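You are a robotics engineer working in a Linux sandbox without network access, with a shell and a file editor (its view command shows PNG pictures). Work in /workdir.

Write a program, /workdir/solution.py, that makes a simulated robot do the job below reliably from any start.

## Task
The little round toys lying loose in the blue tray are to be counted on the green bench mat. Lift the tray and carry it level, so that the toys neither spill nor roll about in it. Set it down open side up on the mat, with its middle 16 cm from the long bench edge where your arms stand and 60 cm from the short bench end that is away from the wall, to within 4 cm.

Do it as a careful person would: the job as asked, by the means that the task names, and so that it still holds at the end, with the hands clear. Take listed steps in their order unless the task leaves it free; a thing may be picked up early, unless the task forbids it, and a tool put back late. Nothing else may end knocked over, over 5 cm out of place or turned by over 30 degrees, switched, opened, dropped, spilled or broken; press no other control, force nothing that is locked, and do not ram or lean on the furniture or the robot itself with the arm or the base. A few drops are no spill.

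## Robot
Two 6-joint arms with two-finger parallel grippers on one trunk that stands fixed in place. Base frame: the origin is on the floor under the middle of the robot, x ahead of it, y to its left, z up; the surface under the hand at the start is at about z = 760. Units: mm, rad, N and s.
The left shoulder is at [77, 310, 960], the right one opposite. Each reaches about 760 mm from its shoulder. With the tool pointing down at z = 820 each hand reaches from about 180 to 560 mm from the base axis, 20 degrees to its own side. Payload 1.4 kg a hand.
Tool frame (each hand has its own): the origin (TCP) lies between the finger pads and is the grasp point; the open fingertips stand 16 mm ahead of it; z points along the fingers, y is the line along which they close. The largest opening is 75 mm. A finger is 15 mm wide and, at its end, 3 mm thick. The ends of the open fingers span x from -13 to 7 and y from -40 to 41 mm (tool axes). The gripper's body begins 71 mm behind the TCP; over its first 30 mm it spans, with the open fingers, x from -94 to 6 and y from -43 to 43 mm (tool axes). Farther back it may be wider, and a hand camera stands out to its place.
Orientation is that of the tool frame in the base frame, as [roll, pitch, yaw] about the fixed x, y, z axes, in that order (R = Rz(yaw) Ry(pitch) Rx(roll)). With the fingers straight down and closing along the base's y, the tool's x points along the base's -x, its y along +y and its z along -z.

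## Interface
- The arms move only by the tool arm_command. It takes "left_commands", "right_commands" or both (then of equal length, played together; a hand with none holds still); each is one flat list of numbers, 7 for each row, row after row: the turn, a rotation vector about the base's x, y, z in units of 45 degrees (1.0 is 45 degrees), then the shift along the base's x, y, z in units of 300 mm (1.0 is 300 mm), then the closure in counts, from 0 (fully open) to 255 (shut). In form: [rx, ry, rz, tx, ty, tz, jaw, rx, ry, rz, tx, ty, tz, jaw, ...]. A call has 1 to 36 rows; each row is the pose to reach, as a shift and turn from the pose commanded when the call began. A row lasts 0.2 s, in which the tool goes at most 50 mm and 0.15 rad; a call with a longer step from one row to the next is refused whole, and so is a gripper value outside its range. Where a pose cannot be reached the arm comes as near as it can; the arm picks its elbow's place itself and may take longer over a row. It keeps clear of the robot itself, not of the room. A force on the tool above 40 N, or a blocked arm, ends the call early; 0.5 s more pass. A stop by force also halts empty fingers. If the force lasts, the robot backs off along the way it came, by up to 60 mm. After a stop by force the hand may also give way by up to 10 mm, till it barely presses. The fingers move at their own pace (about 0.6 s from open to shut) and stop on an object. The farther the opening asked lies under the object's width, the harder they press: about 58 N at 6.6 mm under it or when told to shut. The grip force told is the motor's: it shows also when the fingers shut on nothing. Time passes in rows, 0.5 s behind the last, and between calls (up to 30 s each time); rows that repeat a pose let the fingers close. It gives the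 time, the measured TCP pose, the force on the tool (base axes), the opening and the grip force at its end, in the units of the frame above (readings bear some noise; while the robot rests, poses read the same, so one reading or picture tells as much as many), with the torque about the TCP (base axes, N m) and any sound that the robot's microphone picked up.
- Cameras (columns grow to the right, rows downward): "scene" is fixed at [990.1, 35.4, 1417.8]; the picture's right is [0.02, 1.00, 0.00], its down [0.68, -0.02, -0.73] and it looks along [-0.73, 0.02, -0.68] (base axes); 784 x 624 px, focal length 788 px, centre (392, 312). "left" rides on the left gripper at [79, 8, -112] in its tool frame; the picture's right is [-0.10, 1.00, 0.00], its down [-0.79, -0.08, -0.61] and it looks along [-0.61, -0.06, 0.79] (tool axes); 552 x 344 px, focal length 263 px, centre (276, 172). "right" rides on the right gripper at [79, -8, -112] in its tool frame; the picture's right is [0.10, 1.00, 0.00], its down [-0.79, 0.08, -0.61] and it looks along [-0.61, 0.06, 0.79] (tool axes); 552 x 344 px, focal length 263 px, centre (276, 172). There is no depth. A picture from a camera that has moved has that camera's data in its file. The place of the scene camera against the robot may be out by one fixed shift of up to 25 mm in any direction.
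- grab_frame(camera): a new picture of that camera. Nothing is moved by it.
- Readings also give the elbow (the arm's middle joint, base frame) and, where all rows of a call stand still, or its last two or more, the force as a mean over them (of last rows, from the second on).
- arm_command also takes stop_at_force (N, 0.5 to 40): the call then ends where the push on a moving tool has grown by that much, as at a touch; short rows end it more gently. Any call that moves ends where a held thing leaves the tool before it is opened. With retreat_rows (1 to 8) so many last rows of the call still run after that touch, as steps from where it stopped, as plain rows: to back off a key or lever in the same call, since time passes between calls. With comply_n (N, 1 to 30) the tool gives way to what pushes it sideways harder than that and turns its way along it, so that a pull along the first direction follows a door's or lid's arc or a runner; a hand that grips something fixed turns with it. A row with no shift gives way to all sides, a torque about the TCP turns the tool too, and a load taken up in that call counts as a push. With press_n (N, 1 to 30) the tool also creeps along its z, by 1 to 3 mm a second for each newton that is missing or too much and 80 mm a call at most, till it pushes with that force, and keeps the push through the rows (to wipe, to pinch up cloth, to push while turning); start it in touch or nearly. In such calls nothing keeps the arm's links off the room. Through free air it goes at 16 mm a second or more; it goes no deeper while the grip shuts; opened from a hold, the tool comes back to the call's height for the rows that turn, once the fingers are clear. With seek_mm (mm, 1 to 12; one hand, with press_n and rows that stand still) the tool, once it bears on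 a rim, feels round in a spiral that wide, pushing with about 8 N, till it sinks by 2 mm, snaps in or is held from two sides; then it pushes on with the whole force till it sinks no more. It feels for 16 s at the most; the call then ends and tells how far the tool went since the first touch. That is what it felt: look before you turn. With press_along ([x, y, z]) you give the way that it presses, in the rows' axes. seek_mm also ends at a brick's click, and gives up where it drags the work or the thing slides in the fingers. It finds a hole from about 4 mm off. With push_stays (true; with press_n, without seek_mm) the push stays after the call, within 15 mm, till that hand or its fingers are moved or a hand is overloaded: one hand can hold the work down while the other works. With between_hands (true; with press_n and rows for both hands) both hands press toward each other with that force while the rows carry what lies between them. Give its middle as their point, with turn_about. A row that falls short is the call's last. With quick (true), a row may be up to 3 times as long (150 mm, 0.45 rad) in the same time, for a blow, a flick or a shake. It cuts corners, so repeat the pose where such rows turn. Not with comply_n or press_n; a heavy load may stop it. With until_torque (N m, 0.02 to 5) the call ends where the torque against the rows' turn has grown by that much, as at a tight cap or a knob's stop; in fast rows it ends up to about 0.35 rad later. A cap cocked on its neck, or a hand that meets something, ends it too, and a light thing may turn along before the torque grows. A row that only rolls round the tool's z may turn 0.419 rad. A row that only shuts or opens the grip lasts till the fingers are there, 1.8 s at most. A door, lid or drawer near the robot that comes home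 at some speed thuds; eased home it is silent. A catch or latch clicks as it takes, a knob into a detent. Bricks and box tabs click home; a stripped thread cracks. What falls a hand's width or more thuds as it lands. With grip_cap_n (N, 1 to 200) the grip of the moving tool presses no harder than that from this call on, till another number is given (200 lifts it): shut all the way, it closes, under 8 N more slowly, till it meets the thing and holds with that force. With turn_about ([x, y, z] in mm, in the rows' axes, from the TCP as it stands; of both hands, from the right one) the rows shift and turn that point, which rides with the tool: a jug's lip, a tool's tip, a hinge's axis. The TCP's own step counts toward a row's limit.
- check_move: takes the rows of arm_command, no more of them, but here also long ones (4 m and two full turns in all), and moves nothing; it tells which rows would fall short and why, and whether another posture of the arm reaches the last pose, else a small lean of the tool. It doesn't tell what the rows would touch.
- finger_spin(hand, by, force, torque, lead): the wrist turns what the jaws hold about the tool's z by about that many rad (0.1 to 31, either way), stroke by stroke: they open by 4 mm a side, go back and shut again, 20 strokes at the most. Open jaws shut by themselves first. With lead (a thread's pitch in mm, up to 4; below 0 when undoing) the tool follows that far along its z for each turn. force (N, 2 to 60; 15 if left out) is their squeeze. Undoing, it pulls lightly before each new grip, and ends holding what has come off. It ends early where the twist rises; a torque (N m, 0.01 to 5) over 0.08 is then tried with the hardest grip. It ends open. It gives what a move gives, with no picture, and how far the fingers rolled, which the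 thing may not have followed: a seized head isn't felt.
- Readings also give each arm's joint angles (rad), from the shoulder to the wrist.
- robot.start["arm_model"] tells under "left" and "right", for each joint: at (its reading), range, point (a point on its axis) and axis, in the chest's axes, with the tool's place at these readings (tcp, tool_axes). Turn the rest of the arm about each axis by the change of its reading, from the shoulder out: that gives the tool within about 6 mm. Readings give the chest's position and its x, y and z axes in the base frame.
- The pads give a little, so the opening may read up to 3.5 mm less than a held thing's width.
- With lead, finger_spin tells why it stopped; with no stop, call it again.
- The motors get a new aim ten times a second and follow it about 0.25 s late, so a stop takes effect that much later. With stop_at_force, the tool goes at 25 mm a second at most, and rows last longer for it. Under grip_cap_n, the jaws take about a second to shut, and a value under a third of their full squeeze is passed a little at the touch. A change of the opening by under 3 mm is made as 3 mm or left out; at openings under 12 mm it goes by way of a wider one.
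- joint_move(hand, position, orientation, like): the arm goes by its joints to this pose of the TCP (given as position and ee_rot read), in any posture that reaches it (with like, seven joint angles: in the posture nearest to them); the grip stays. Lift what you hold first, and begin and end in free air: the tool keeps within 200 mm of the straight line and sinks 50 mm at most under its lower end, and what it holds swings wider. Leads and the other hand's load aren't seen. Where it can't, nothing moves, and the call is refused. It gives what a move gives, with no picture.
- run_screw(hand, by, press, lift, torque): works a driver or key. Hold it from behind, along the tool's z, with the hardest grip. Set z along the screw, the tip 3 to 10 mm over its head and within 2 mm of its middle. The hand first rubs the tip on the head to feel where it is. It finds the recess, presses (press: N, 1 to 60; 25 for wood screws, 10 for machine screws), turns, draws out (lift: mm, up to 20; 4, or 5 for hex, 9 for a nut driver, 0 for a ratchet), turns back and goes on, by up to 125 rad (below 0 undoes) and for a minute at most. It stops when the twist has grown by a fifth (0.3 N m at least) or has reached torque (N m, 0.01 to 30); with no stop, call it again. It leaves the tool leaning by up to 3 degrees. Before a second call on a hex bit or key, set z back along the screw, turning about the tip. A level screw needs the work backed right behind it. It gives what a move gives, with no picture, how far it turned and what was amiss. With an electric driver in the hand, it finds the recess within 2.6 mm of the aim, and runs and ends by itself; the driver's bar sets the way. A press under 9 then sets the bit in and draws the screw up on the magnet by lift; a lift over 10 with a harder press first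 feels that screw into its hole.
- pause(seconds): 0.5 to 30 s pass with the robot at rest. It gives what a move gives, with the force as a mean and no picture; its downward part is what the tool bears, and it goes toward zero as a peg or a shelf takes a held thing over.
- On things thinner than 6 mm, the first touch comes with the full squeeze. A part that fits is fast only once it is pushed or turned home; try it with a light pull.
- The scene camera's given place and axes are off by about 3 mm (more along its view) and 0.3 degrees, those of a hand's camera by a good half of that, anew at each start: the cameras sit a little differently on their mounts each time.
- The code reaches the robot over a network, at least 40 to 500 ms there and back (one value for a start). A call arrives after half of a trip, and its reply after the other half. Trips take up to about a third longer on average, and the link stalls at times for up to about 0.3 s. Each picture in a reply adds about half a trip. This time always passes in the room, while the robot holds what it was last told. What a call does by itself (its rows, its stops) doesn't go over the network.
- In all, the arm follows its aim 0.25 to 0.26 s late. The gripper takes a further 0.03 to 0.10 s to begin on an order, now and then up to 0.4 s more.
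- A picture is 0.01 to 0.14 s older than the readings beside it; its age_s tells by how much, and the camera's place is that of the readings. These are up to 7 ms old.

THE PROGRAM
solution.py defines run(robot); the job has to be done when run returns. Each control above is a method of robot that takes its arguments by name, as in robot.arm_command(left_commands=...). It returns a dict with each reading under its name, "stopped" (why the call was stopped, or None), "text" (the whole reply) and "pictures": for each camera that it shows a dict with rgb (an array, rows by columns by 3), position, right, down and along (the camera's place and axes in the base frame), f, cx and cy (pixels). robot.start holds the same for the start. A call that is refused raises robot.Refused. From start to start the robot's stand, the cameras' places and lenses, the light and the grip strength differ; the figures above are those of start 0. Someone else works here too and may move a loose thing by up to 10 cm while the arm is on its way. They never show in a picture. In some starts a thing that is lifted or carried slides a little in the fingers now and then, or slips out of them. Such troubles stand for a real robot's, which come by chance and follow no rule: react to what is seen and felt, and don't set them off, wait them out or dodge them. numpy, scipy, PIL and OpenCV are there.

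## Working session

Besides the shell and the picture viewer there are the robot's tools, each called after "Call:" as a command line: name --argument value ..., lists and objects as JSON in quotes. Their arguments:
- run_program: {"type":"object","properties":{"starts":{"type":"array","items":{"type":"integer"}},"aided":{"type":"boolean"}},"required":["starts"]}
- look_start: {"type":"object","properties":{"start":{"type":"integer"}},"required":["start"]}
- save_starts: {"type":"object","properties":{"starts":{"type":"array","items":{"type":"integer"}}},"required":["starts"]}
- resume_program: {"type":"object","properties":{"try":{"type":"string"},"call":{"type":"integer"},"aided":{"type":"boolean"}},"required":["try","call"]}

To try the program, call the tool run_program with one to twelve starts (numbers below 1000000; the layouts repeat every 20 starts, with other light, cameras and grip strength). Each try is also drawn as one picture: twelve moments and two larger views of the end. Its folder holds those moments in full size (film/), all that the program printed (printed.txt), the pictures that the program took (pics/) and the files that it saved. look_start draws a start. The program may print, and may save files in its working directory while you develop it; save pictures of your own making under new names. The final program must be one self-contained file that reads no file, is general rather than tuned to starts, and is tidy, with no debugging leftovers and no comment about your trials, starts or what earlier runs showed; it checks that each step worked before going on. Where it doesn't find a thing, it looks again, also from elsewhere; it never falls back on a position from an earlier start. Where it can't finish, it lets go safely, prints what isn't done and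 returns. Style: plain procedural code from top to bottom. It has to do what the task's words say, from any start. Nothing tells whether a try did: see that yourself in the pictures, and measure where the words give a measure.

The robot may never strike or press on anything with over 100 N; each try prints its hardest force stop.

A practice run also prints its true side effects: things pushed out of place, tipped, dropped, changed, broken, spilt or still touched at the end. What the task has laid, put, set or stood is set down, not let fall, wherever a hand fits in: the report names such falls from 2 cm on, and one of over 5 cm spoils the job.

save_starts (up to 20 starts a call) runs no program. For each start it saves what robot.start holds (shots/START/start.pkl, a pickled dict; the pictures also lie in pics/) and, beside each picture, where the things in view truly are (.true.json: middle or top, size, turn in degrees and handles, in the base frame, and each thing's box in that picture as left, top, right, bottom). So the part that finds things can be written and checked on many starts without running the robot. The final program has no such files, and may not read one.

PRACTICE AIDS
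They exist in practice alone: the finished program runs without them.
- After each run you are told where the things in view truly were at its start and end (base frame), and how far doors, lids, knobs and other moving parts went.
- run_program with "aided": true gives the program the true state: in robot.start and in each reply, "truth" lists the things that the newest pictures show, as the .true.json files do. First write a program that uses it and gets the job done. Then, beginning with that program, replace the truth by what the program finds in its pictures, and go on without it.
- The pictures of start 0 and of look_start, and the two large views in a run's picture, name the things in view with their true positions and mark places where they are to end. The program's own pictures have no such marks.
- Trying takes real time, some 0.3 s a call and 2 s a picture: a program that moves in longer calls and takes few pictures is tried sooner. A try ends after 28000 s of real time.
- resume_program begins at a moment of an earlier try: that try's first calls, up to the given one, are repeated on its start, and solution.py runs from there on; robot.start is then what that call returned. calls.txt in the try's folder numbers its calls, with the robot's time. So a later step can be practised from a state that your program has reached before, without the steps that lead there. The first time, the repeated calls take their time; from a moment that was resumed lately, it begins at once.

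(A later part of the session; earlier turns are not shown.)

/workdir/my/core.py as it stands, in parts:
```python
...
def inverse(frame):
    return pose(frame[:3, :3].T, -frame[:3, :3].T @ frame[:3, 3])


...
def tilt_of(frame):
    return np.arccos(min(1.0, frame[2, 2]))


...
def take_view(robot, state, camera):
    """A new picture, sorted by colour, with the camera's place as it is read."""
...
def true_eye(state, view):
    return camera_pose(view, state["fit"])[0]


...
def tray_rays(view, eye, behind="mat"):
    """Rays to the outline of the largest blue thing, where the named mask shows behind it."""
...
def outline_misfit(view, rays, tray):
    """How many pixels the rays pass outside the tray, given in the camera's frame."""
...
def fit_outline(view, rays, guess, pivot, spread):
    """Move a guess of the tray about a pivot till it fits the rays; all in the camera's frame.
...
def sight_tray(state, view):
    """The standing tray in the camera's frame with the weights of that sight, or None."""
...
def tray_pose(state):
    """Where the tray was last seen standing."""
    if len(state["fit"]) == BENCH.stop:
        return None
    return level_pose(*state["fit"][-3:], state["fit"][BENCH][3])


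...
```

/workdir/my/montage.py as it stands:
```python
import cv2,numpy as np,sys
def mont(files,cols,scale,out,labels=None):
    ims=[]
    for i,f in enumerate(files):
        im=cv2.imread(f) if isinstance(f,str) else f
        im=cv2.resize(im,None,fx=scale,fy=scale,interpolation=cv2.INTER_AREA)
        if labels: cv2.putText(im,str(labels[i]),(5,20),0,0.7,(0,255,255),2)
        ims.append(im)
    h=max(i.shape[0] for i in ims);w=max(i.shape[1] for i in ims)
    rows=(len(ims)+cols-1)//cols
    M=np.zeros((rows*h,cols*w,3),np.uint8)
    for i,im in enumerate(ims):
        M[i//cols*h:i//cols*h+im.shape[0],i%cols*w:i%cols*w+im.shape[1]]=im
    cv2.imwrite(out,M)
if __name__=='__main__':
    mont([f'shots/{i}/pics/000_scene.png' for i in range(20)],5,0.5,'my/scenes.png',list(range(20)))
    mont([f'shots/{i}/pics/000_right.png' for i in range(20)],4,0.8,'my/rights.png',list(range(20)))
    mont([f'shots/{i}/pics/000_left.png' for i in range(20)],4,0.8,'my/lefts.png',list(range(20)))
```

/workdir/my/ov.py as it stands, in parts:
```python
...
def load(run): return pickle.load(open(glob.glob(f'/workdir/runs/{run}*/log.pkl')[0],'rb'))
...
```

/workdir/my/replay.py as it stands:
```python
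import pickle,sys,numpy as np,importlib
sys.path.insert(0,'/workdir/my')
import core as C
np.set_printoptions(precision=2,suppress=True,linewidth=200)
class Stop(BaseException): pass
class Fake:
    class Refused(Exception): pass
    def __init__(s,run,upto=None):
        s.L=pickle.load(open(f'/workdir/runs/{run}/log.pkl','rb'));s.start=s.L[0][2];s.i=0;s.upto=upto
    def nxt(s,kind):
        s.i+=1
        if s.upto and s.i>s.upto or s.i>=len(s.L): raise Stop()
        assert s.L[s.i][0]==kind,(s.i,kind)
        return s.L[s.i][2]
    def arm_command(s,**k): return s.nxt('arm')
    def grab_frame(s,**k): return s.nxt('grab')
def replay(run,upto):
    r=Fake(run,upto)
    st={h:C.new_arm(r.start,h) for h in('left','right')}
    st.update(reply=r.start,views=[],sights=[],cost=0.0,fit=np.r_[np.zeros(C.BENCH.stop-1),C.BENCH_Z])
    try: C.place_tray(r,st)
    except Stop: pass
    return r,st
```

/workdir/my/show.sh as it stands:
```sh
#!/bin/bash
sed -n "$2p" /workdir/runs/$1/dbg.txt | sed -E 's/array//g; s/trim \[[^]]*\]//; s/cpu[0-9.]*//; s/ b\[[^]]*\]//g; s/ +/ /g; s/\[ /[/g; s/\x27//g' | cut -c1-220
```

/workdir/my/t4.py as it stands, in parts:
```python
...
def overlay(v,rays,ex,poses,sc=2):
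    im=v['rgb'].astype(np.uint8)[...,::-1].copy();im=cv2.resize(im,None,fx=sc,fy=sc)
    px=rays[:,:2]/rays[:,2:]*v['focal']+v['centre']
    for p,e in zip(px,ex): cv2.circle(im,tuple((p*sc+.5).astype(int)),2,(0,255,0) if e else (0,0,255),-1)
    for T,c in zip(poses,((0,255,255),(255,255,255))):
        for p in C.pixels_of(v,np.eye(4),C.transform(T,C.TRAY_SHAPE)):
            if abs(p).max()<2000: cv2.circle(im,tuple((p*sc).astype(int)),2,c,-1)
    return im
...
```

Call:
run_program --starts '[0,13,7]' --aided true

```text
start 0: the program ran to its end; ended at 224 s after 126 calls; force stops 0; side effects: none; picture: runs/011_start0/film.png
truly, at the start (base frame, mm): parts tray middle [636.0, 99.0, 785.0], turned -45.0 degrees; bench top [594.0, -311.0, 760.0], turned -135.0 degrees; light pen plug middle [344.0, -343.0, 767.0], turned -45.0 degrees; light pen middle [305.0, -439.0, 767.0], turned -135.0 degrees; television mains cord middle [400.0, -501.0, 791.0]; television plug middle [675.0, -214.0, 857.0], turned -123.0 degrees; phono plug middle [489.0, -460.0, 765.0], turned 74.0 degrees; power meter middle [695.0, -183.0, 809.0], turned -123.0 degrees
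truly, at the end (base frame, mm): parts tray middle [636.0, 99.0, 785.0], turned -45.0 degrees; bench top [594.0, -311.0, 760.0], turned -135.0 degrees; toy blob middle [622.0, 141.0, 777.0], turned -135.0 degrees; toy blob middle [651.0, 57.0, 777.0], turned -135.0 degrees; light pen plug middle [344.0, -343.0, 767.0], turned -45.0 degrees; light pen middle [305.0, -439.0, 767.0], turned -135.0 degrees; television mains cord middle [400.0, -501.0, 791.0]; light pen cord middle [171.0, -535.0, 763.0]; power adapter middle [743.0, -102.0, 811.0], turned -123.0 degrees; power board switch middle [840.0, 41.0, 796.0], turned to 12.0 degrees (shut -12.0, open 12.0); power board middle [756.0, -90.0, 777.0], turned -123.0 degrees; power meter middle [695.0, -183.0, 809.0], turned -123.0 degrees; television plug middle [675.0, -214.0, 857.0], turned -123.0 degrees; console reset button middle [579.0, -473.0, 831.0], slid to -0.0 (shut 0.0, open 3.0); console power switch middle [611.0, -473.0, 832.0], slid to 12.0 (shut 0.0, open 12.0)
truly, parts that move: meter reset key slides from 0 (shut) to 1 (open) mm: -0 at the start, -0 to -0 on the way, -0 at the end; meter mode key slides from 0 (shut) to 1 (open) mm: -0 at the start, -0 to -0 on the way, -0 at the end; television remote seven key slides from 0 (shut) to 1 (open) mm: -0 at the start, -0 to -0 on the way, -0 at the end; television remote aspect key slides from 0 (shut) to 1 (open) mm: -0 at the start, -0 to -0 on the way, -0 at the end; television remote four key slides from 0 (shut) to 1 (open) mm: -0 at the start, -0 to -0 on the way, -0 at the end; television remote left key slides from 0 (shut) to 1 (open) mm: -0 at the start, -0 to -0 on the way, -0 at the end; television remote quieter key slides from 0 (shut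) to 1 (open) mm: -0 at the start, -0 to -0 on the way, -0 at the end; television volume up key slides from 0 (shut) to 2 (open) mm: -0 at the start, -0 to -0 on the way, -0 at the end
Not done: the tray has not been set down at its place, because the tray is still 375 mm from its place.

start 13: the program ran to its end; ended at 137 s after 107 calls; force stops 0; side effects: none; picture: runs/011_start13/film.png
truly, at the start (base frame, mm): parts tray middle [601.0, 134.0, 785.0], turned -45.0 degrees; bench top [559.0, -276.0, 760.0], turned -135.0 degrees; light pen plug middle [309.0, -308.0, 767.0], turned -45.0 degrees; television plug middle [640.0, -179.0, 857.0], turned -123.0 degrees; light pen middle [269.0, -404.0, 767.0], turned -135.0 degrees; power meter middle [660.0, -148.0, 809.0], turned -123.0 degrees; meter reset key middle [680.0, -153.0, 840.0], slid to -0.0 (shut 0.0, open 1.0); meter mode key middle [693.0, -133.0, 840.0], slid to -0.0 (shut 0.0, open 1.0); toy blob middle [615.0, 92.0, 777.0], turned -135.0 degrees; phono plug middle [453.0, -425.0, 765.0], turned 74.0 degrees; television mains cord middle [364.0, -466.0, 791.0]; power adapter middle [708.0, -67.0, 811.0], turned -123.0 degrees; console reset button middle [544.0, -437.0, 831.0], slid to -0.0 (shut 0.0, open 3.0); toy blob middle [587.0, 177.0, 777.0], turned -135.0 degrees; console power switch middle [576.0, -438.0, 832.0], slid to 12.0 (shut 0.0, open 12.0); power board middle [721.0, -54.0, 777.0], turned -123.0 degrees
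truly, at the end (base frame, mm): parts tray middle [325.0, -120.0, 785.0], turned -50.0 degrees; bench top [559.0, -276.0, 760.0], turned -135.0 degrees; toy blob middle [315.0, -81.0, 777.0], turned -137.0 degrees; toy blob middle [335.0, -162.0, 777.0], turned -143.0 degrees; light pen plug middle [309.0, -308.0, 767.0], turned -45.0 degrees; light pen middle [269.0, -404.0, 767.0], turned -135.0 degrees; television mains cord middle [364.0, -466.0, 791.0]; light pen cord middle [136.0, -499.0, 763.0]; phono plug middle [453.0, -425.0, 765.0], turned 74.0 degrees; console reset button middle [544.0, -437.0, 831.0], slid to -0.0 (shut 0.0, open 3.0); television remote middle [293.0, -576.0, 769.0], turned -31.0 degrees; console power switch middle [576.0, -438.0, 832.0], slid to 12.0 (shut 0.0, open 12.0); black lead middle [441.0, -536.0, 762.0]; television plug middle [640.0, -179.0, 857.0], turned -123.0 degrees
truly, parts that move: meter reset key slides from 0 (shut) to 1 (open) mm: -0 at the start, -0 to -0 on the way, -0 at the end; meter mode key slides from 0 (shut) to 1 (open) mm: -0 at the start, -0 to -0 on the way, -0 at the end; console reset button slides from 0 (shut) to 3 (open) mm: -0 at the start, -0 to -0 on the way, -0 at the end; console power switch slides from 0 (shut) to 12 (open) mm: 12 at the start, 12 to 12 on the way, 12 at the end; television volume up key slides from 0 (shut) to 2 (open) mm: -0 at the start, -0 to -0 on the way, -0 at the end; television down key slides from 0 (shut) to 2 (open) mm: -0 at the start, -0 to -0 on the way, -0 at the end; television remote aspect key slides from 0 (shut) to 1 (open) mm: -0 at the start, -0 to -0 on the way, -0 at the end; television remote seven key slides from 0 (shut) to 1 (open) mm: -0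 at the start, -0 to -0 on the way, -0 at the end
The carry is broken off for a new grip.
Done: the tray stands 7 mm from its place and the hands are clear.

start 7: the program ran to its end; ended at 118 s after 72 calls; force stops 0; side effects: none; picture: runs/011_start7/film.png
truly, at the start (base frame, mm): parts tray middle [566.0, 170.0, 785.0], turned -45.0 degrees; bench top [523.0, -240.0, 760.0], turned -135.0 degrees; light pen plug middle [274.0, -272.0, 767.0], turned -45.0 degrees; television plug middle [605.0, -143.0, 857.0], turned -123.0 degrees; light pen middle [234.0, -368.0, 767.0], turned -135.0 degrees; power meter middle [624.0, -113.0, 809.0], turned -123.0 degrees; meter reset key middle [644.0, -118.0, 840.0], slid to -0.0 (shut 0.0, open 1.0); phono plug middle [418.0, -389.0, 765.0], turned 74.0 degrees; television mains cord middle [329.0, -431.0, 791.0]; meter mode key middle [657.0, -98.0, 840.0], slid to -0.0 (shut 0.0, open 1.0); console reset button middle [508.0, -402.0, 831.0], slid to -0.0 (shut 0.0, open 3.0); console power switch middle [540.0, -403.0, 832.0], slid to 12.0 (shut 0.0, open 12.0); power adapter middle [673.0, -31.0, 811.0], turned -123.0 degrees; gamepad plug middle [627.0, -296.0, 791.0], turned 179.0 degrees; toy blob middle [580.0, 127.0, 777.0], turned -135.0 degrees; power board middle [685.0, -19.0, 777.0], turned -123.0 degrees
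truly, at the end (base frame, mm): parts tray middle [310.0, -90.0, 785.0], turned -25.0 degrees; bench top [523.0, -240.0, 760.0], turned -135.0 degrees; toy blob middle [282.0, -55.0, 777.0], turned -115.0 degrees; light pen plug middle [274.0, -272.0, 767.0], turned -45.0 degrees; toy blob middle [338.0, -125.0, 777.0], turned -115.0 degrees; light pen middle [234.0, -368.0, 767.0], turned -135.0 degrees; television mains cord middle [329.0, -431.0, 791.0]; television remote power key middle [280.0, -479.0, 779.0], slid to -0.0 (shut 0.0, open 1.0); television remote one key middle [271.0, -490.0, 779.0], slid to -0.0 (shut 0.0, open 1.0); television remote source key middle [303.0, -492.0, 779.0], slid to -0.0 (shut 0.0, open 1.0); television remote two key middle [284.0, -498.0, 779.0], slid to -0.0 (shut 0.0, open 1.0); television remote four key middle [264.0, -502.0, 779.0], slid to -0.0 (shut 0.0, open 1.0); phono plug middle [418.0, -389.0, 765.0], turned 74.0 degrees; television remote three key middle [297.0, -506.0, 779.0], slid to -0.0 (shut 0.0, open 1.0); television remote five key middle [277.0, -510.0, 779.0], slid to -0.0 (shut 0.0, open 1.0); television remote seven key middle [257.0, -514.0, 779.0], slid to -0.0 (shut 0.0, open 1.0)
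truly, parts that move: meter reset key slides from 0 (shut) to 1 (open) mm: -0 at the start, -0 to -0 on the way, -0 at the end; meter mode key slides from 0 (shut) to 1 (open) mm: -0 at the start, -0 to -0 on the way, -0 at the end; console reset button slides from 0 (shut) to 3 (open) mm: -0 at the start, -0 to -0 on the way, -0 at the end; console power switch slides from 0 (shut) to 12 (open) mm: 12 at the start, 12 to 12 on the way, 12 at the end; television up key slides from 0 (shut) to 2 (open) mm: -0 at the start, -0 to -0 on the way, -0 at the end; television remote aspect key slides from 0 (shut) to 1 (open) mm: -0 at the start, -0 to -0 on the way, -0 at the end; television remote left key slides from 0 (shut) to 1 (open) mm: -0 at the start, -0 to -0 on the way, -0 at the end; television remote quieter key slides from 0 (shut) to 1 (open) mm: -0 at the start, -0 to -0 on the way, -0 at the end
Done: the tray stands 14 mm from its place and the hands are clear.
```

```bash
cd /workdir && python3 my/summ.py 011; grep -h "^plan" runs/011*/dbg.txt
```

```text
011_start0 calls 127 err 380 yaw -45.0 maxtilt 0.0 maxlift 0.0 plans 8 out [] slides [] toymoves [] moved [] None 0
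011_start7 calls 73 err 20 yaw -25.0 maxtilt 4.0 maxlift 27.0 plans 1 out [] slides [(41, -13.4), (45, 9.9)] toymoves [] moved [] None 0
011_start13 calls 108 err 8 yaw -50.0 maxtilt 3.0 maxlift 34.0 plans 2 out [] slides [(90, -5.3)] toymoves [(72, 4, 0)] moved [] None 0
plan cpu0.9 grip [-118.    41.8   25. ] head -45 lean 18 place [ 363.9 -160.5  759.3   28.8    0. ] shift [0. 0. 0.] room 43 toycells 206
plan cpu0.9 grip [-118.    41.8   25. ] head -45 lean 18 place [ 363.7 -160.5  759.4   28.8    0. ] shift [0. 0. 0.] room 43 toycells 217
plan cpu0.9 grip [-118.    41.8   25. ] head -45 lean 18 place [ 363.6 -160.1  759.4   29.     0. ] shift [0. 0. 0.] room 44 toycells 204
plan cpu0.9 grip [-118.    41.8   25. ] head -45 lean 18 place [ 363.5 -159.9  759.5   28.9    0. ] shift [0. 0. 0.] room 43 toycells 225
plan cpu0.9 grip [-118.    41.8   25. ] head -45 lean 18 place [ 363.4 -159.6  759.5   29.     0. ] shift [0. 0. 0.] room 44 toycells 217
plan cpu0.9 grip [-118.    41.8   25. ] head -45 lean 18 place [ 363.3 -159.4  759.6   28.9    0. ] shift [0. 0. 0.] room 44 toycells 214
plan cpu0.9 grip [-118.    41.8   25. ] head -45 lean 18 place [ 363.2 -159.2  759.6   29.1    0. ] shift [0. 0. 0.] room 44 toycells 204
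plan cpu0.9 grip [-118.    41.8   25. ] head -45 lean 18 place [ 363.2 -159.   759.7   29.     0. ] shift [0. 0. 0.] room 43 toycells 215
plan cpu2.0 grip [-118.   -41.8   25. ] head -45 lean 25 place [ 326.8 -122.   760.5   48.8    0. ] shift [0. 4. 0.] room 20 toycells 211
plan cpu0.4 grip [118.   41.8  25. ] head -42 lean -0 place [ 326.8 -126.1  760.8   40.4    0. ] shift [0. 0. 0.] room 24 toycells 205
plan cpu3.0 grip [118.   41.8  25. ] head -45 lean 25 place [302.9 -91.2 761.   64.9   0. ] shift [12.  0.  0.] room 18 toycells 206
```

```bash
cd /workdir && my/show.sh 011_start0 14,26; echo; my/show.sh 011_start13 14,48 | cut -c1-170;  echo; my/show.sh 011_start7 20,36 | cut -c1-170
```

```text
plan grip [-118. 41.8 25. ] head -45 lean 18 place [363.9 -160.5 759.3 28.8 0. ] shift [0. 0. 0.] room 43 toycells 206
29 look left [tray] 61 dcost 0.9 tray [635.9 94.2 759.4 44.5 0. ] goal [364. -160.7 759.4] h134.7 T[636, 99, 785]y-45 tilt0 [760, 810]
30 glide t66.9 True [522.4 41.3 846.4] err [-0.1 -0.1 0.3] [0.3 0.5 1.7] gap 75.0 F [-10.7, 6.3, -0.8]
31 look left [] None dcost 0.0 tray [635.9 94.2 759.4 44.5 0. ] goal [364. -160.7 759.4] h134.7 T[636, 99, 785]y-45 tilt0 [760, 810]
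32 glide t69.7 True [522.8 41.8 890. ] err [0.1 0.1 0.5] [-0.3 1.3 0.2] gap 75.0 F [-4.6, 2.7, -0.4]
35 look left [tray] 61 dcost 12.5 tray [635.8 97.2 759.4 44.8 0. ] goal [363.6 -160.6 759.4] h134.8 T[636, 99, 785]y-45 tilt0 [760, 810]
37 look right [edge] None dcost 0.2 tray [635.8 97.3 759.4 44.8 0. ] goal [363.5 -160.6 759.4] h134.8 T[636, 99, 785]y-45 tilt0 [760, 810]
39 look right [tray, edge] 61 dcost 2.0 tray [636.2 97.4 759.4 44.8 0. ] goal [363.7 -160.5 759.4] h134.8 T[636, 99, 785]y-45 tilt0 [760, 810]
plan grip [-118. 41.8 25. ] head -45 lean 18 place [363.7 -160.5 759.4 28.8 0. ] shift [0. 0. 0.] room 43 toycells 217
41 look left [tray] 64 dcost 0.3 tray [635.3 95. 759.5 44.6 0. ] goal [363.7 -160.5 759.5] h134.8 T[636, 99, 785]y-45 tilt0 [760, 810]
42 glide t86.3 True [521.9 42. 846.5] err [-0.1 0. 0.2] [-1.3 0. -0.3] gap 75.0 F [-6.7, 4.8, -0.7]
43 look left [tray] 67 dcost 44.9 tray [633.9 97.2 759.3 45. 0. ] goal [363.7 -160.7 759.3] h134.8 T[636, 99, 785]y-45 tilt0 [760, 810]
44 glide t88.5 True [520.8 43.4 829.3] err [-0.2 -0.4 -0. ] [2. -1.1 6.2] gap 21.5 F [-3.6, 1.6, 0.2]

plan grip [-118. -41.8 25. ] head -45 lean 25 place [326.8 -122. 760.5 48.8 0. ] shift [0. 4. 0.] room 20 toycells 211
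29 look left [tray] 61 dcost 1.5 tray [601.9 129.1 760.6 44.5 0. ] goal [326.9 -126. 760.6] h134.8 T[601, 134, 785]y-45 tilt0 [760, 810]
30 glide t56.5 True [547.1 16.6 847.6] err [-0.3 -0.2 0.1] [-0.3 0.5 0.7] gap 75.0 F [-6.5, 3.5, -0.3]
31 look left [tray] 64 dcost 1.5 tray [604. 127.1 760.6 44.7 0. ] goal [326.9 -126. 760.6] h134.8 T[601, 134, 785]y-45 tilt0 [760, 810]
32 glide t58.0 True [549.5 14.4 830.6] err [0.1 0.4 0.2] [-1.4 0.4 -3.8] gap 21.7 F [-12.6, 6.6, -1.0]
33 look left [tray] 67 dcost 0.0 tray [604.6 126.4 760.6 44.8 0. ] goal [326.9 -126. 760.6] h134.8 T[601, 134, 785]y-45 tilt0 [760, 810]
34 glide t59.4 True [550.3 13.5 830.6] err [0.1 -0.1 0.1] [0.4 0.3 1.5] gap 21.7 F [-6.6, 4.5, 0.0]
35 glide t61.4 True [550.3 13.5 805.6] err [0.1 0.1 0.1] [-0.9 -0.2 -0.9] gap 21.7 F [-7.0, 3.7, 1.3]
36 glide t63.2 True [550.3 13.5 785.6] err [0.3 0.2 0.1] [-1. -0.3 -0.3] gap 21.7 F [-9.4, 6.1, 1.6]
37 inhand (([-0.2, 0. , -0.1]), ([-0.7, -0.3, -0.2]), ([604.4, 126. , 761.3, 45. , 0.1])) T[601, 134, 785]y-45 tilt0 [760, 810]
39 inhand (([0.2, -0. , 0.1]), ([-0. , -1.7, -0. ]), ([605.1, 125.3, 761.1, 45. , 0.3])) T[600, 134, 785]y-45 tilt0 [760, 810]
40 glide t65.9 True [551.2 13.8 788.7] err [-0. 0.2 0. ] [-0. 0.1 -2.5] gap 3.6 F [-10.1, 5.8, 0.6]
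41 inhand (([0. , 0.1, -0. ]), ([0.2, -0. , -0.3]), ([604.7, 125.6, 762. , 45. , 0.3])) T[600, 133, 786]y-45 tilt0 [760, 812]
42 glide t67.3 True [551.4 13.6 802.5] err [0.3 1.3 -0.2] [-4.6 0.4 -10.8] gap 3.6 F [2.8, -2.2, -3.9]
43 inhand (([0.1, -0. , -0.1]), ([-0.1, 0. , 0.2]), ([600.2, 125.5, 766.6, 44.9, 1.4])) T[596, 134, 789]y-45 tilt2 [760, 818]
44 glide t68.8 True [551.3 13.7 819.7] err [-0.2 1.1 -0.2] [-3.2 -1. -3.6] gap 3.6 F [10.8, -6.2, -3.5]
45 inhand (([-0.4, 0.4, 0.3]), ([0.1, 0. , 0.9]), ([602.3, 124. , 791. , 44.7, 1.1])) T[598, 133, 812]y-45 tilt2 [783, 841]
46 glide t71.1 True [517.2 -17.4 820.5] err [-0.1 0.7 -0. ] [-1.5 0.4 -1.9] gap 3.6 F [6.9, -3.5, -2.3]
47 inhand (([0.4, -0.6, -0.3]), ([-0.6, 0. , -0.5]), ([568.6, 94.2, 792. , 45.6, 1.1])) T[564, 103, 814]y-44 tilt1 [786, 842]
48 glide t73.3 True [483.1 -48.6 819.8] err [-0.4 0.2 -0.1] [-1.2 -1.2 -0.2] gap 3.6 F [2.4, -1.7, -3.1]
49 inhand (([-0., -0., 0.]), ([0.1, 0. , 0.1]), ([534.5, 61.9, 794.3, 45.8, 0.4])) T[530, 71, 816]y-44 tilt1 [790, 843]
50 glide t75.7 True [449.3 -79.9 820. ] err [-0.2 0.3 -0.4] [-0.1 -0.6 -0.3] gap 3.6 F [4.7, -3.5, -3.2]
51 inhand (([-0.1, 0.2, 0. ]), ([-0.3, 0. , 0.4]), ([501.6, 31.3, 794.6, 46.1, 0.4])) T[497, 40, 817]y-44 tilt1 [790, 844]
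52 glide t77.9 True [415.1 -111. 820.2] err [-0.5 -0. 0.2] [1. -0.4 0.4] gap 3.6 F [-1.4, 2.7, -2.3]
53 inhand (([-0.1, 0.1, 0. ]), ([-0.4, 0. , 0.4]), ([467. , 1. , 795.1, 47.1, 0.3])) T[462, 10, 817]y-43 tilt1 [791, 843]
54 glide t80.2 True [380.8 -141.9 820.5] err [-0.5 -0.3 0.1] [1.4 -2. 4.3] gap 3.6 F [-4.0, 6.0, -1.8]
55 inhand (([0.1, -0.2, -0.1]), ([0.4, -0. , -0.3]), ([432. , -31.1, 798.8, 47.6, 0.8])) T[428, -22, 821]y-42 tilt1 [794, 847]
56 glide t82.5 True [347.4 -173.6 820.4] err [-0.3 -0.1 0.2] [1.4 -0.4 2.3] gap 3.6 F [-2.8, 7.9, -1.3]
57 inhand (([0.2, -0.4, -0.2]), ([0.5, -0.1, -0.6]), ([396.8, -60.3, 797. , 48.1, 0.8])) T[394, -52, 819]y-42 tilt0 [794, 845]
58 glide t84.7 True [314.1 -205.3 820. ] err [-0.2 -0.2 0.2] [0.8 -1.6 1.9] gap 3.6 F [-3.5, 7.6, -2.5]
59 inhand (([0.1, 0.2, -0.1]), ([-1.2, 0.1, 0.6]), ([362.8, -93.3, 797. , 48.7, 0.2])) T[359, -84, 818]y-41 tilt1 [792, 844]
 !! 86.0 None [left hand out of reach, approached as far as the arm can: row 3 (row 3: the arm would meet the other arm; short by 8.0 mm and 0.0 rad)]
60 glide t86.0 False [279.2 -235.8 820.1] err [-0.1 0. -0.2] [26.9 23.3 0.3] gap 3.6 F [-2.3, 6.4, -2.2]
61 inhand (([0.1, -0. , -0.1]), ([-0.5, 0. , 0.1]), ([354.4, -99.2, 795.3, 48.7, 0.3])) T[350, -90, 817]y-41 tilt1 [790, 843]
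 !! 86.9 None [left hand out of reach, approached as far as the arm can: row 1 (row 1: the arm would meet the other arm; short by 6.0 mm and 0.017 rad)]

34 glide t68.3 True [618.2 276.8 831.2] err [-0. 0.3 0. ] [0.1 0.2 -2.7] gap 22.2 F [3.1, 0.8, -0.9]
35 glide t70.4 True [618.2 276.8 806.2] err [0.2 0.6 0.1] [-3. -0.2 -3. ] gap 22.2 F [-1.2, 0.5, 0.4]
36 glide t72.2 True [618.2 276.8 786.2] err [0.1 -0.1 0. ] [-0.6 -0.5 0.7] gap 22.2 F [-8.4, 0.3, 1.6]
37 inhand (([0.5, 1. , 0.1]), ([1.9, 0.9, -3. ]), ([560.8, 167.5, 763.2, 44.2, 1.1])) T[566, 170, 785]y-45 tilt0 [760, 810]
39 inhand (([0.6, 0.7, 0.3]), ([0.3, 0.6, -1. ]), ([560.1, 169. , 763.9, 43.7, 1.8])) T[566, 170, 785]y-45 tilt0 [760, 810]
40 glide t75.9 True [617.6 276.6 788.1] err [0.2 0.5 0.5] [-1.6 1.1 -0.1] gap 3.5 F [6.2, -0.4, -1.2]
41 inhand (([0.2, -1. , -0.1]), ([3.5, 0.8, -13.4]), ([553.4, 176.3, 776.7, 44.2, 0.7])) T[564, 170, 786]y-45 tilt1 [760, 813]
42 glide t77.7 True [623.5 269.8 791.5] err [0.3 0.4 -0.1] [-1.5 1.5 -2.1] gap 3.5 F [-16.8, 0.4, 0.4]
43 inhand (([-0.1, 5.4, 0.2]), ([3.6, 0.2, -1.1]), ([554.8, 174.6, 773.5, 43.5, 5.9])) T[569, 167, 786]y-45 tilt1 [760, 813]
44 glide t79.9 True [625.8 267.1 809.4] err [1.4 0.7 -0.2] [-0.4 3.3 -9. ] gap 3.5 F [8.6, 0.5, -3.5]
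45 inhand (([-1. , -3.6, -0.2]), ([-5. , -0.2, 9.9]), ([567.5, 165. , 779.3, 44.1, 2.5])) T[572, 163, 798]y-46 tilt4 [764, 832]
46 glide t82.6 True [582.7 243.9 815.9] err [0.2 -0.1 -0.1] [0.5 1.8 -3.2] gap 3.5 F [13.0, 1.4, -3.6]
47 inhand (([-0.6, -0.5, -0.1]), ([0.1, 0.1, -0.3]), ([529.2, 138.4, 791.7, 46.7, 0.8])) T[534, 139, 810]y-43 tilt2 [782, 839]
48 glide t85.2 True [545.6 213.6 815.8] err [0.1 -0.1 -0.3] [0.2 0.9 -0.2] gap 3.5 F [5.1, 0.5, -3.0]
49 inhand (([-0.3, 0.2, -0.1]), ([0.6, 0.1, -1.6]), ([495. , 106.1, 796. , 48.9, 0.5])) T[501, 106, 815]y-41 tilt2 [787, 843]
50 glide t88.0 True [509.2 182.3 814.6] err [0.1 0.2 0.2] [-1.5 -0.4 -0.2] gap 3.5 F [9.3, -1.0, -3.9]
51 inhand (([-0.3, 0.4, -0.2]), ([0.7, 0.2, -1.9]), ([462. , 72. , 796.4, 52.2, 0.7])) T[469, 71, 814]y-38 tilt2 [787, 842]
```

```bash
cd /workdir && cat my/t4.py; cat my/mv.py; ls runs/011_start0/pics | sed -n 1,60p | grep png | tr '\n' ' '
```

```text
from replay import *
import cv2
def overlay(v,rays,ex,poses,sc=2):
    im=v['rgb'].astype(np.uint8)[...,::-1].copy();im=cv2.resize(im,None,fx=sc,fy=sc)
    px=rays[:,:2]/rays[:,2:]*v['focal']+v['centre']
    for p,e in zip(px,ex): cv2.circle(im,tuple((p*sc+.5).astype(int)),2,(0,255,0) if e else (0,0,255),-1)
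    for T,c in zip(poses,((0,255,255),(255,255,255))):
        for p in C.pixels_of(v,np.eye(4),C.transform(T,C.TRAY_SHAPE)):
            if abs(p).max()<2000: cv2.circle(im,tuple((p*sc).astype(int)),2,c,-1)
    return im
if __name__=='__main__':
    run,i=sys.argv[1],int(sys.argv[2])
    r,st=replay(run,i-1);r.upto=None;r.i=i-1
    cam=r.L[i][1]['camera']
    v=C.take_view(r,st,cam);eye=C.true_eye(st,v)
    rays=C.tray_rays(v,eye);print(len(rays))
    g=C.inverse(eye)@C.tray_pose(st)
    tray,cost,ex=C.fit_outline(v,rays,g,g,[3*C.DEG,3*C.DEG,30*C.DEG,80,80,15]);print(ex.mean())
    m=np.dstack([v['blue']*255,v['mat']*255,v['clear']*80]).astype(np.uint8)
    cv2.imwrite('/workdir/my/v.png',np.hstack([overlay(v,rays,ex,[g,tray]),np.pad(m,((0,344),(0,0),(0,0)))]))
import sys,glob;sys.path.insert(0,'/workdir/my')
from montage import mont
run,pat=sys.argv[1],sys.argv[2];cols=int(sys.argv[3]) if len(sys.argv)>3 else 3;sc=float(sys.argv[4]) if len(sys.argv)>4 else 1
F=sorted(glob.glob(f'/workdir/runs/{run}*/pics/*{pat}.png'))
if len(sys.argv)>5: F=eval('F['+sys.argv[5]+']')
mont(F,cols,sc,'/workdir/my/v.png',[f.split('/')[-1][:-4] for f in F])
000_left.png 000_right.png 000_scene.png 001_scene.png 003_right.png 006_right.png 009_right.png 011_left.png 014_left.png 016_left.png 020_right.png 023_right.png 025_right.png 029_left.png 033_right.png 035_right.png 038_left.png 040_left.png 045_left.png 048_right.png 050_right.png 053_left.png 055_left.png 058_left.png 063_left.png 065_right.png 068_right.png 071_left.png 073_left.png 078_left.png 
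```

```bash
cd /workdir/my && python3 - <<'E'
import pickle,cv2,numpy as np
ims=[]
for run,idx in (('011_start0',(29,31,45)),('011_start13',(29,33,41)),('011_start7',(31,37,41)),('010_start13',(29,33,41))):
    L=pickle.load(open(f'/workdir/runs/{run}/log.pkl','rb'))
    ims.append(np.hstack([L[i][2]['pictures']['left']['rgb'][...,::-1] for i in idx]))
cv2.imwrite('v.png',cv2.resize(np.vstack(ims),None,fx=.8,fy=.8))
E
```

```text
(no output)
```

View /workdir/my/v.png

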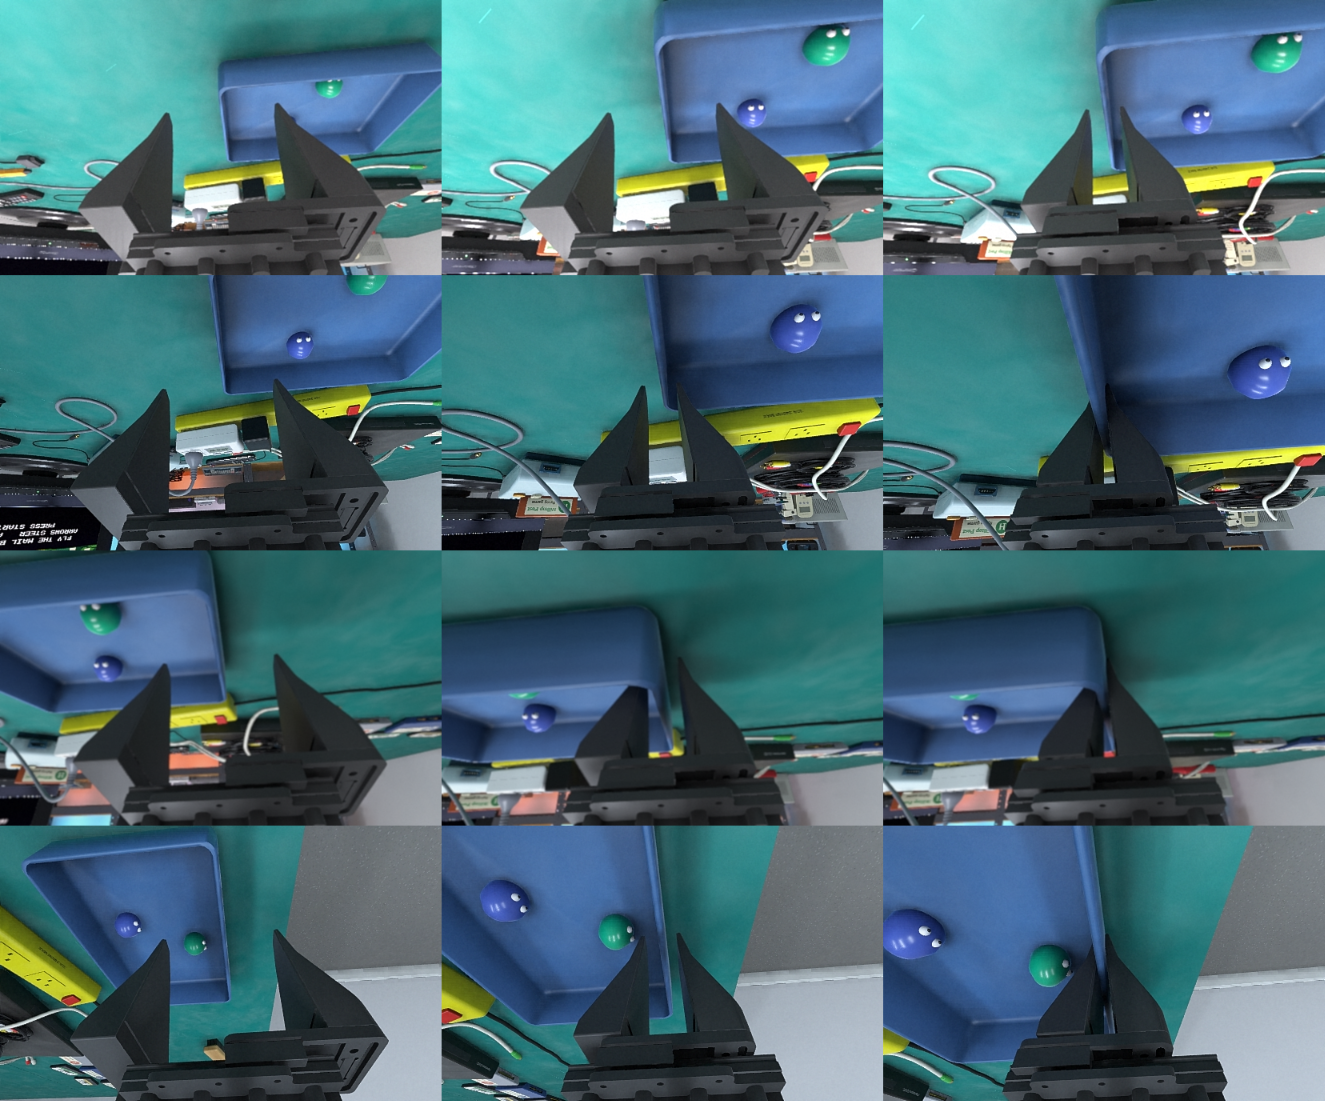

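```bash
cd /workdir/my && cat > t11.py <<'E'
from replay import *
import cv2
from t4 import overlay
_pg=C.possible_grips
C.possible_grips=lambda state,toys:[g for g in _pg(state,toys) if (abs(g[1][0,3])>110 and abs(g[1][1,3])>40) or (70<abs(g[1][0,3])<110)]
ims=[]
for run,i in (('011_start0',31),('011_start0',45),('011_start13',33),('011_start7',33)):
    r,st=replay(run,i-1);r.upto=None;r.i=i-1
    v=C.take_view(r,st,'left');eye=C.true_eye(st,v)
    rays=C.tray_rays(v,eye)
    g=C.inverse(eye)@C.tray_pose(st)
    tray,cost,ex=C.fit_outline(v,rays,g,g,[3*C.DEG,3*C.DEG,30*C.DEG,80,80,15])
    s=C.sight_tray(st,v)
    t=[t for t in r.L[i][2]['truth'] if 'tray' in t['name']][0]
    T=eye@tray
    print(run,i,len(rays),ex.mean(),'fit',T[:3,3],np.degrees(C.tilt_of(T)),'true',t['centre'],'sight',None if s is None else (eye@s['tray'])[:3,3], 'misfit at guess',np.percentile(C.outline_misfit(v,rays,g),[10,50,90]))
    ims.append(overlay(v,rays,ex,[g,tray],1))
cv2.imwrite('v.png',cv2.resize(np.vstack([np.hstack(ims[:2]),np.hstack(ims[2:])]),None,fx=1.3,fy=1.3))
E
python3 t11.py
```

```text
011_start0 31 134 1.0 fit [639.83  90.85 753.83] 5.044254130712293 true [636.0, 99.0, 785.0] sight [639.83  90.85 753.83] misfit at guess [-1.24 -0.79  1.32]
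011_start0 45 134 0.9925373134328358 fit [635.23  94.9  760.34] 4.656699116154482 true [636.0, 99.0, 785.0] sight [635.23  94.9  760.34] misfit at guess [-2.23 -1.26  1.85]
011_start13 33 85 1.0 fit [605.5  125.36 759.89] 0.0347283446653257 true [601.0, 134.0, 785.0] sight [605.5  125.36 759.89] misfit at guess [-0.19  0.26  0.43]
011_start7 33 218 0.963302752293578 fit [563.09 164.82 762.39] 0.2700848753588204 true [566.0, 170.0, 785.0] sight [563.09 164.82 762.39] misfit at guess [-0.81  0.29  1.17]
```

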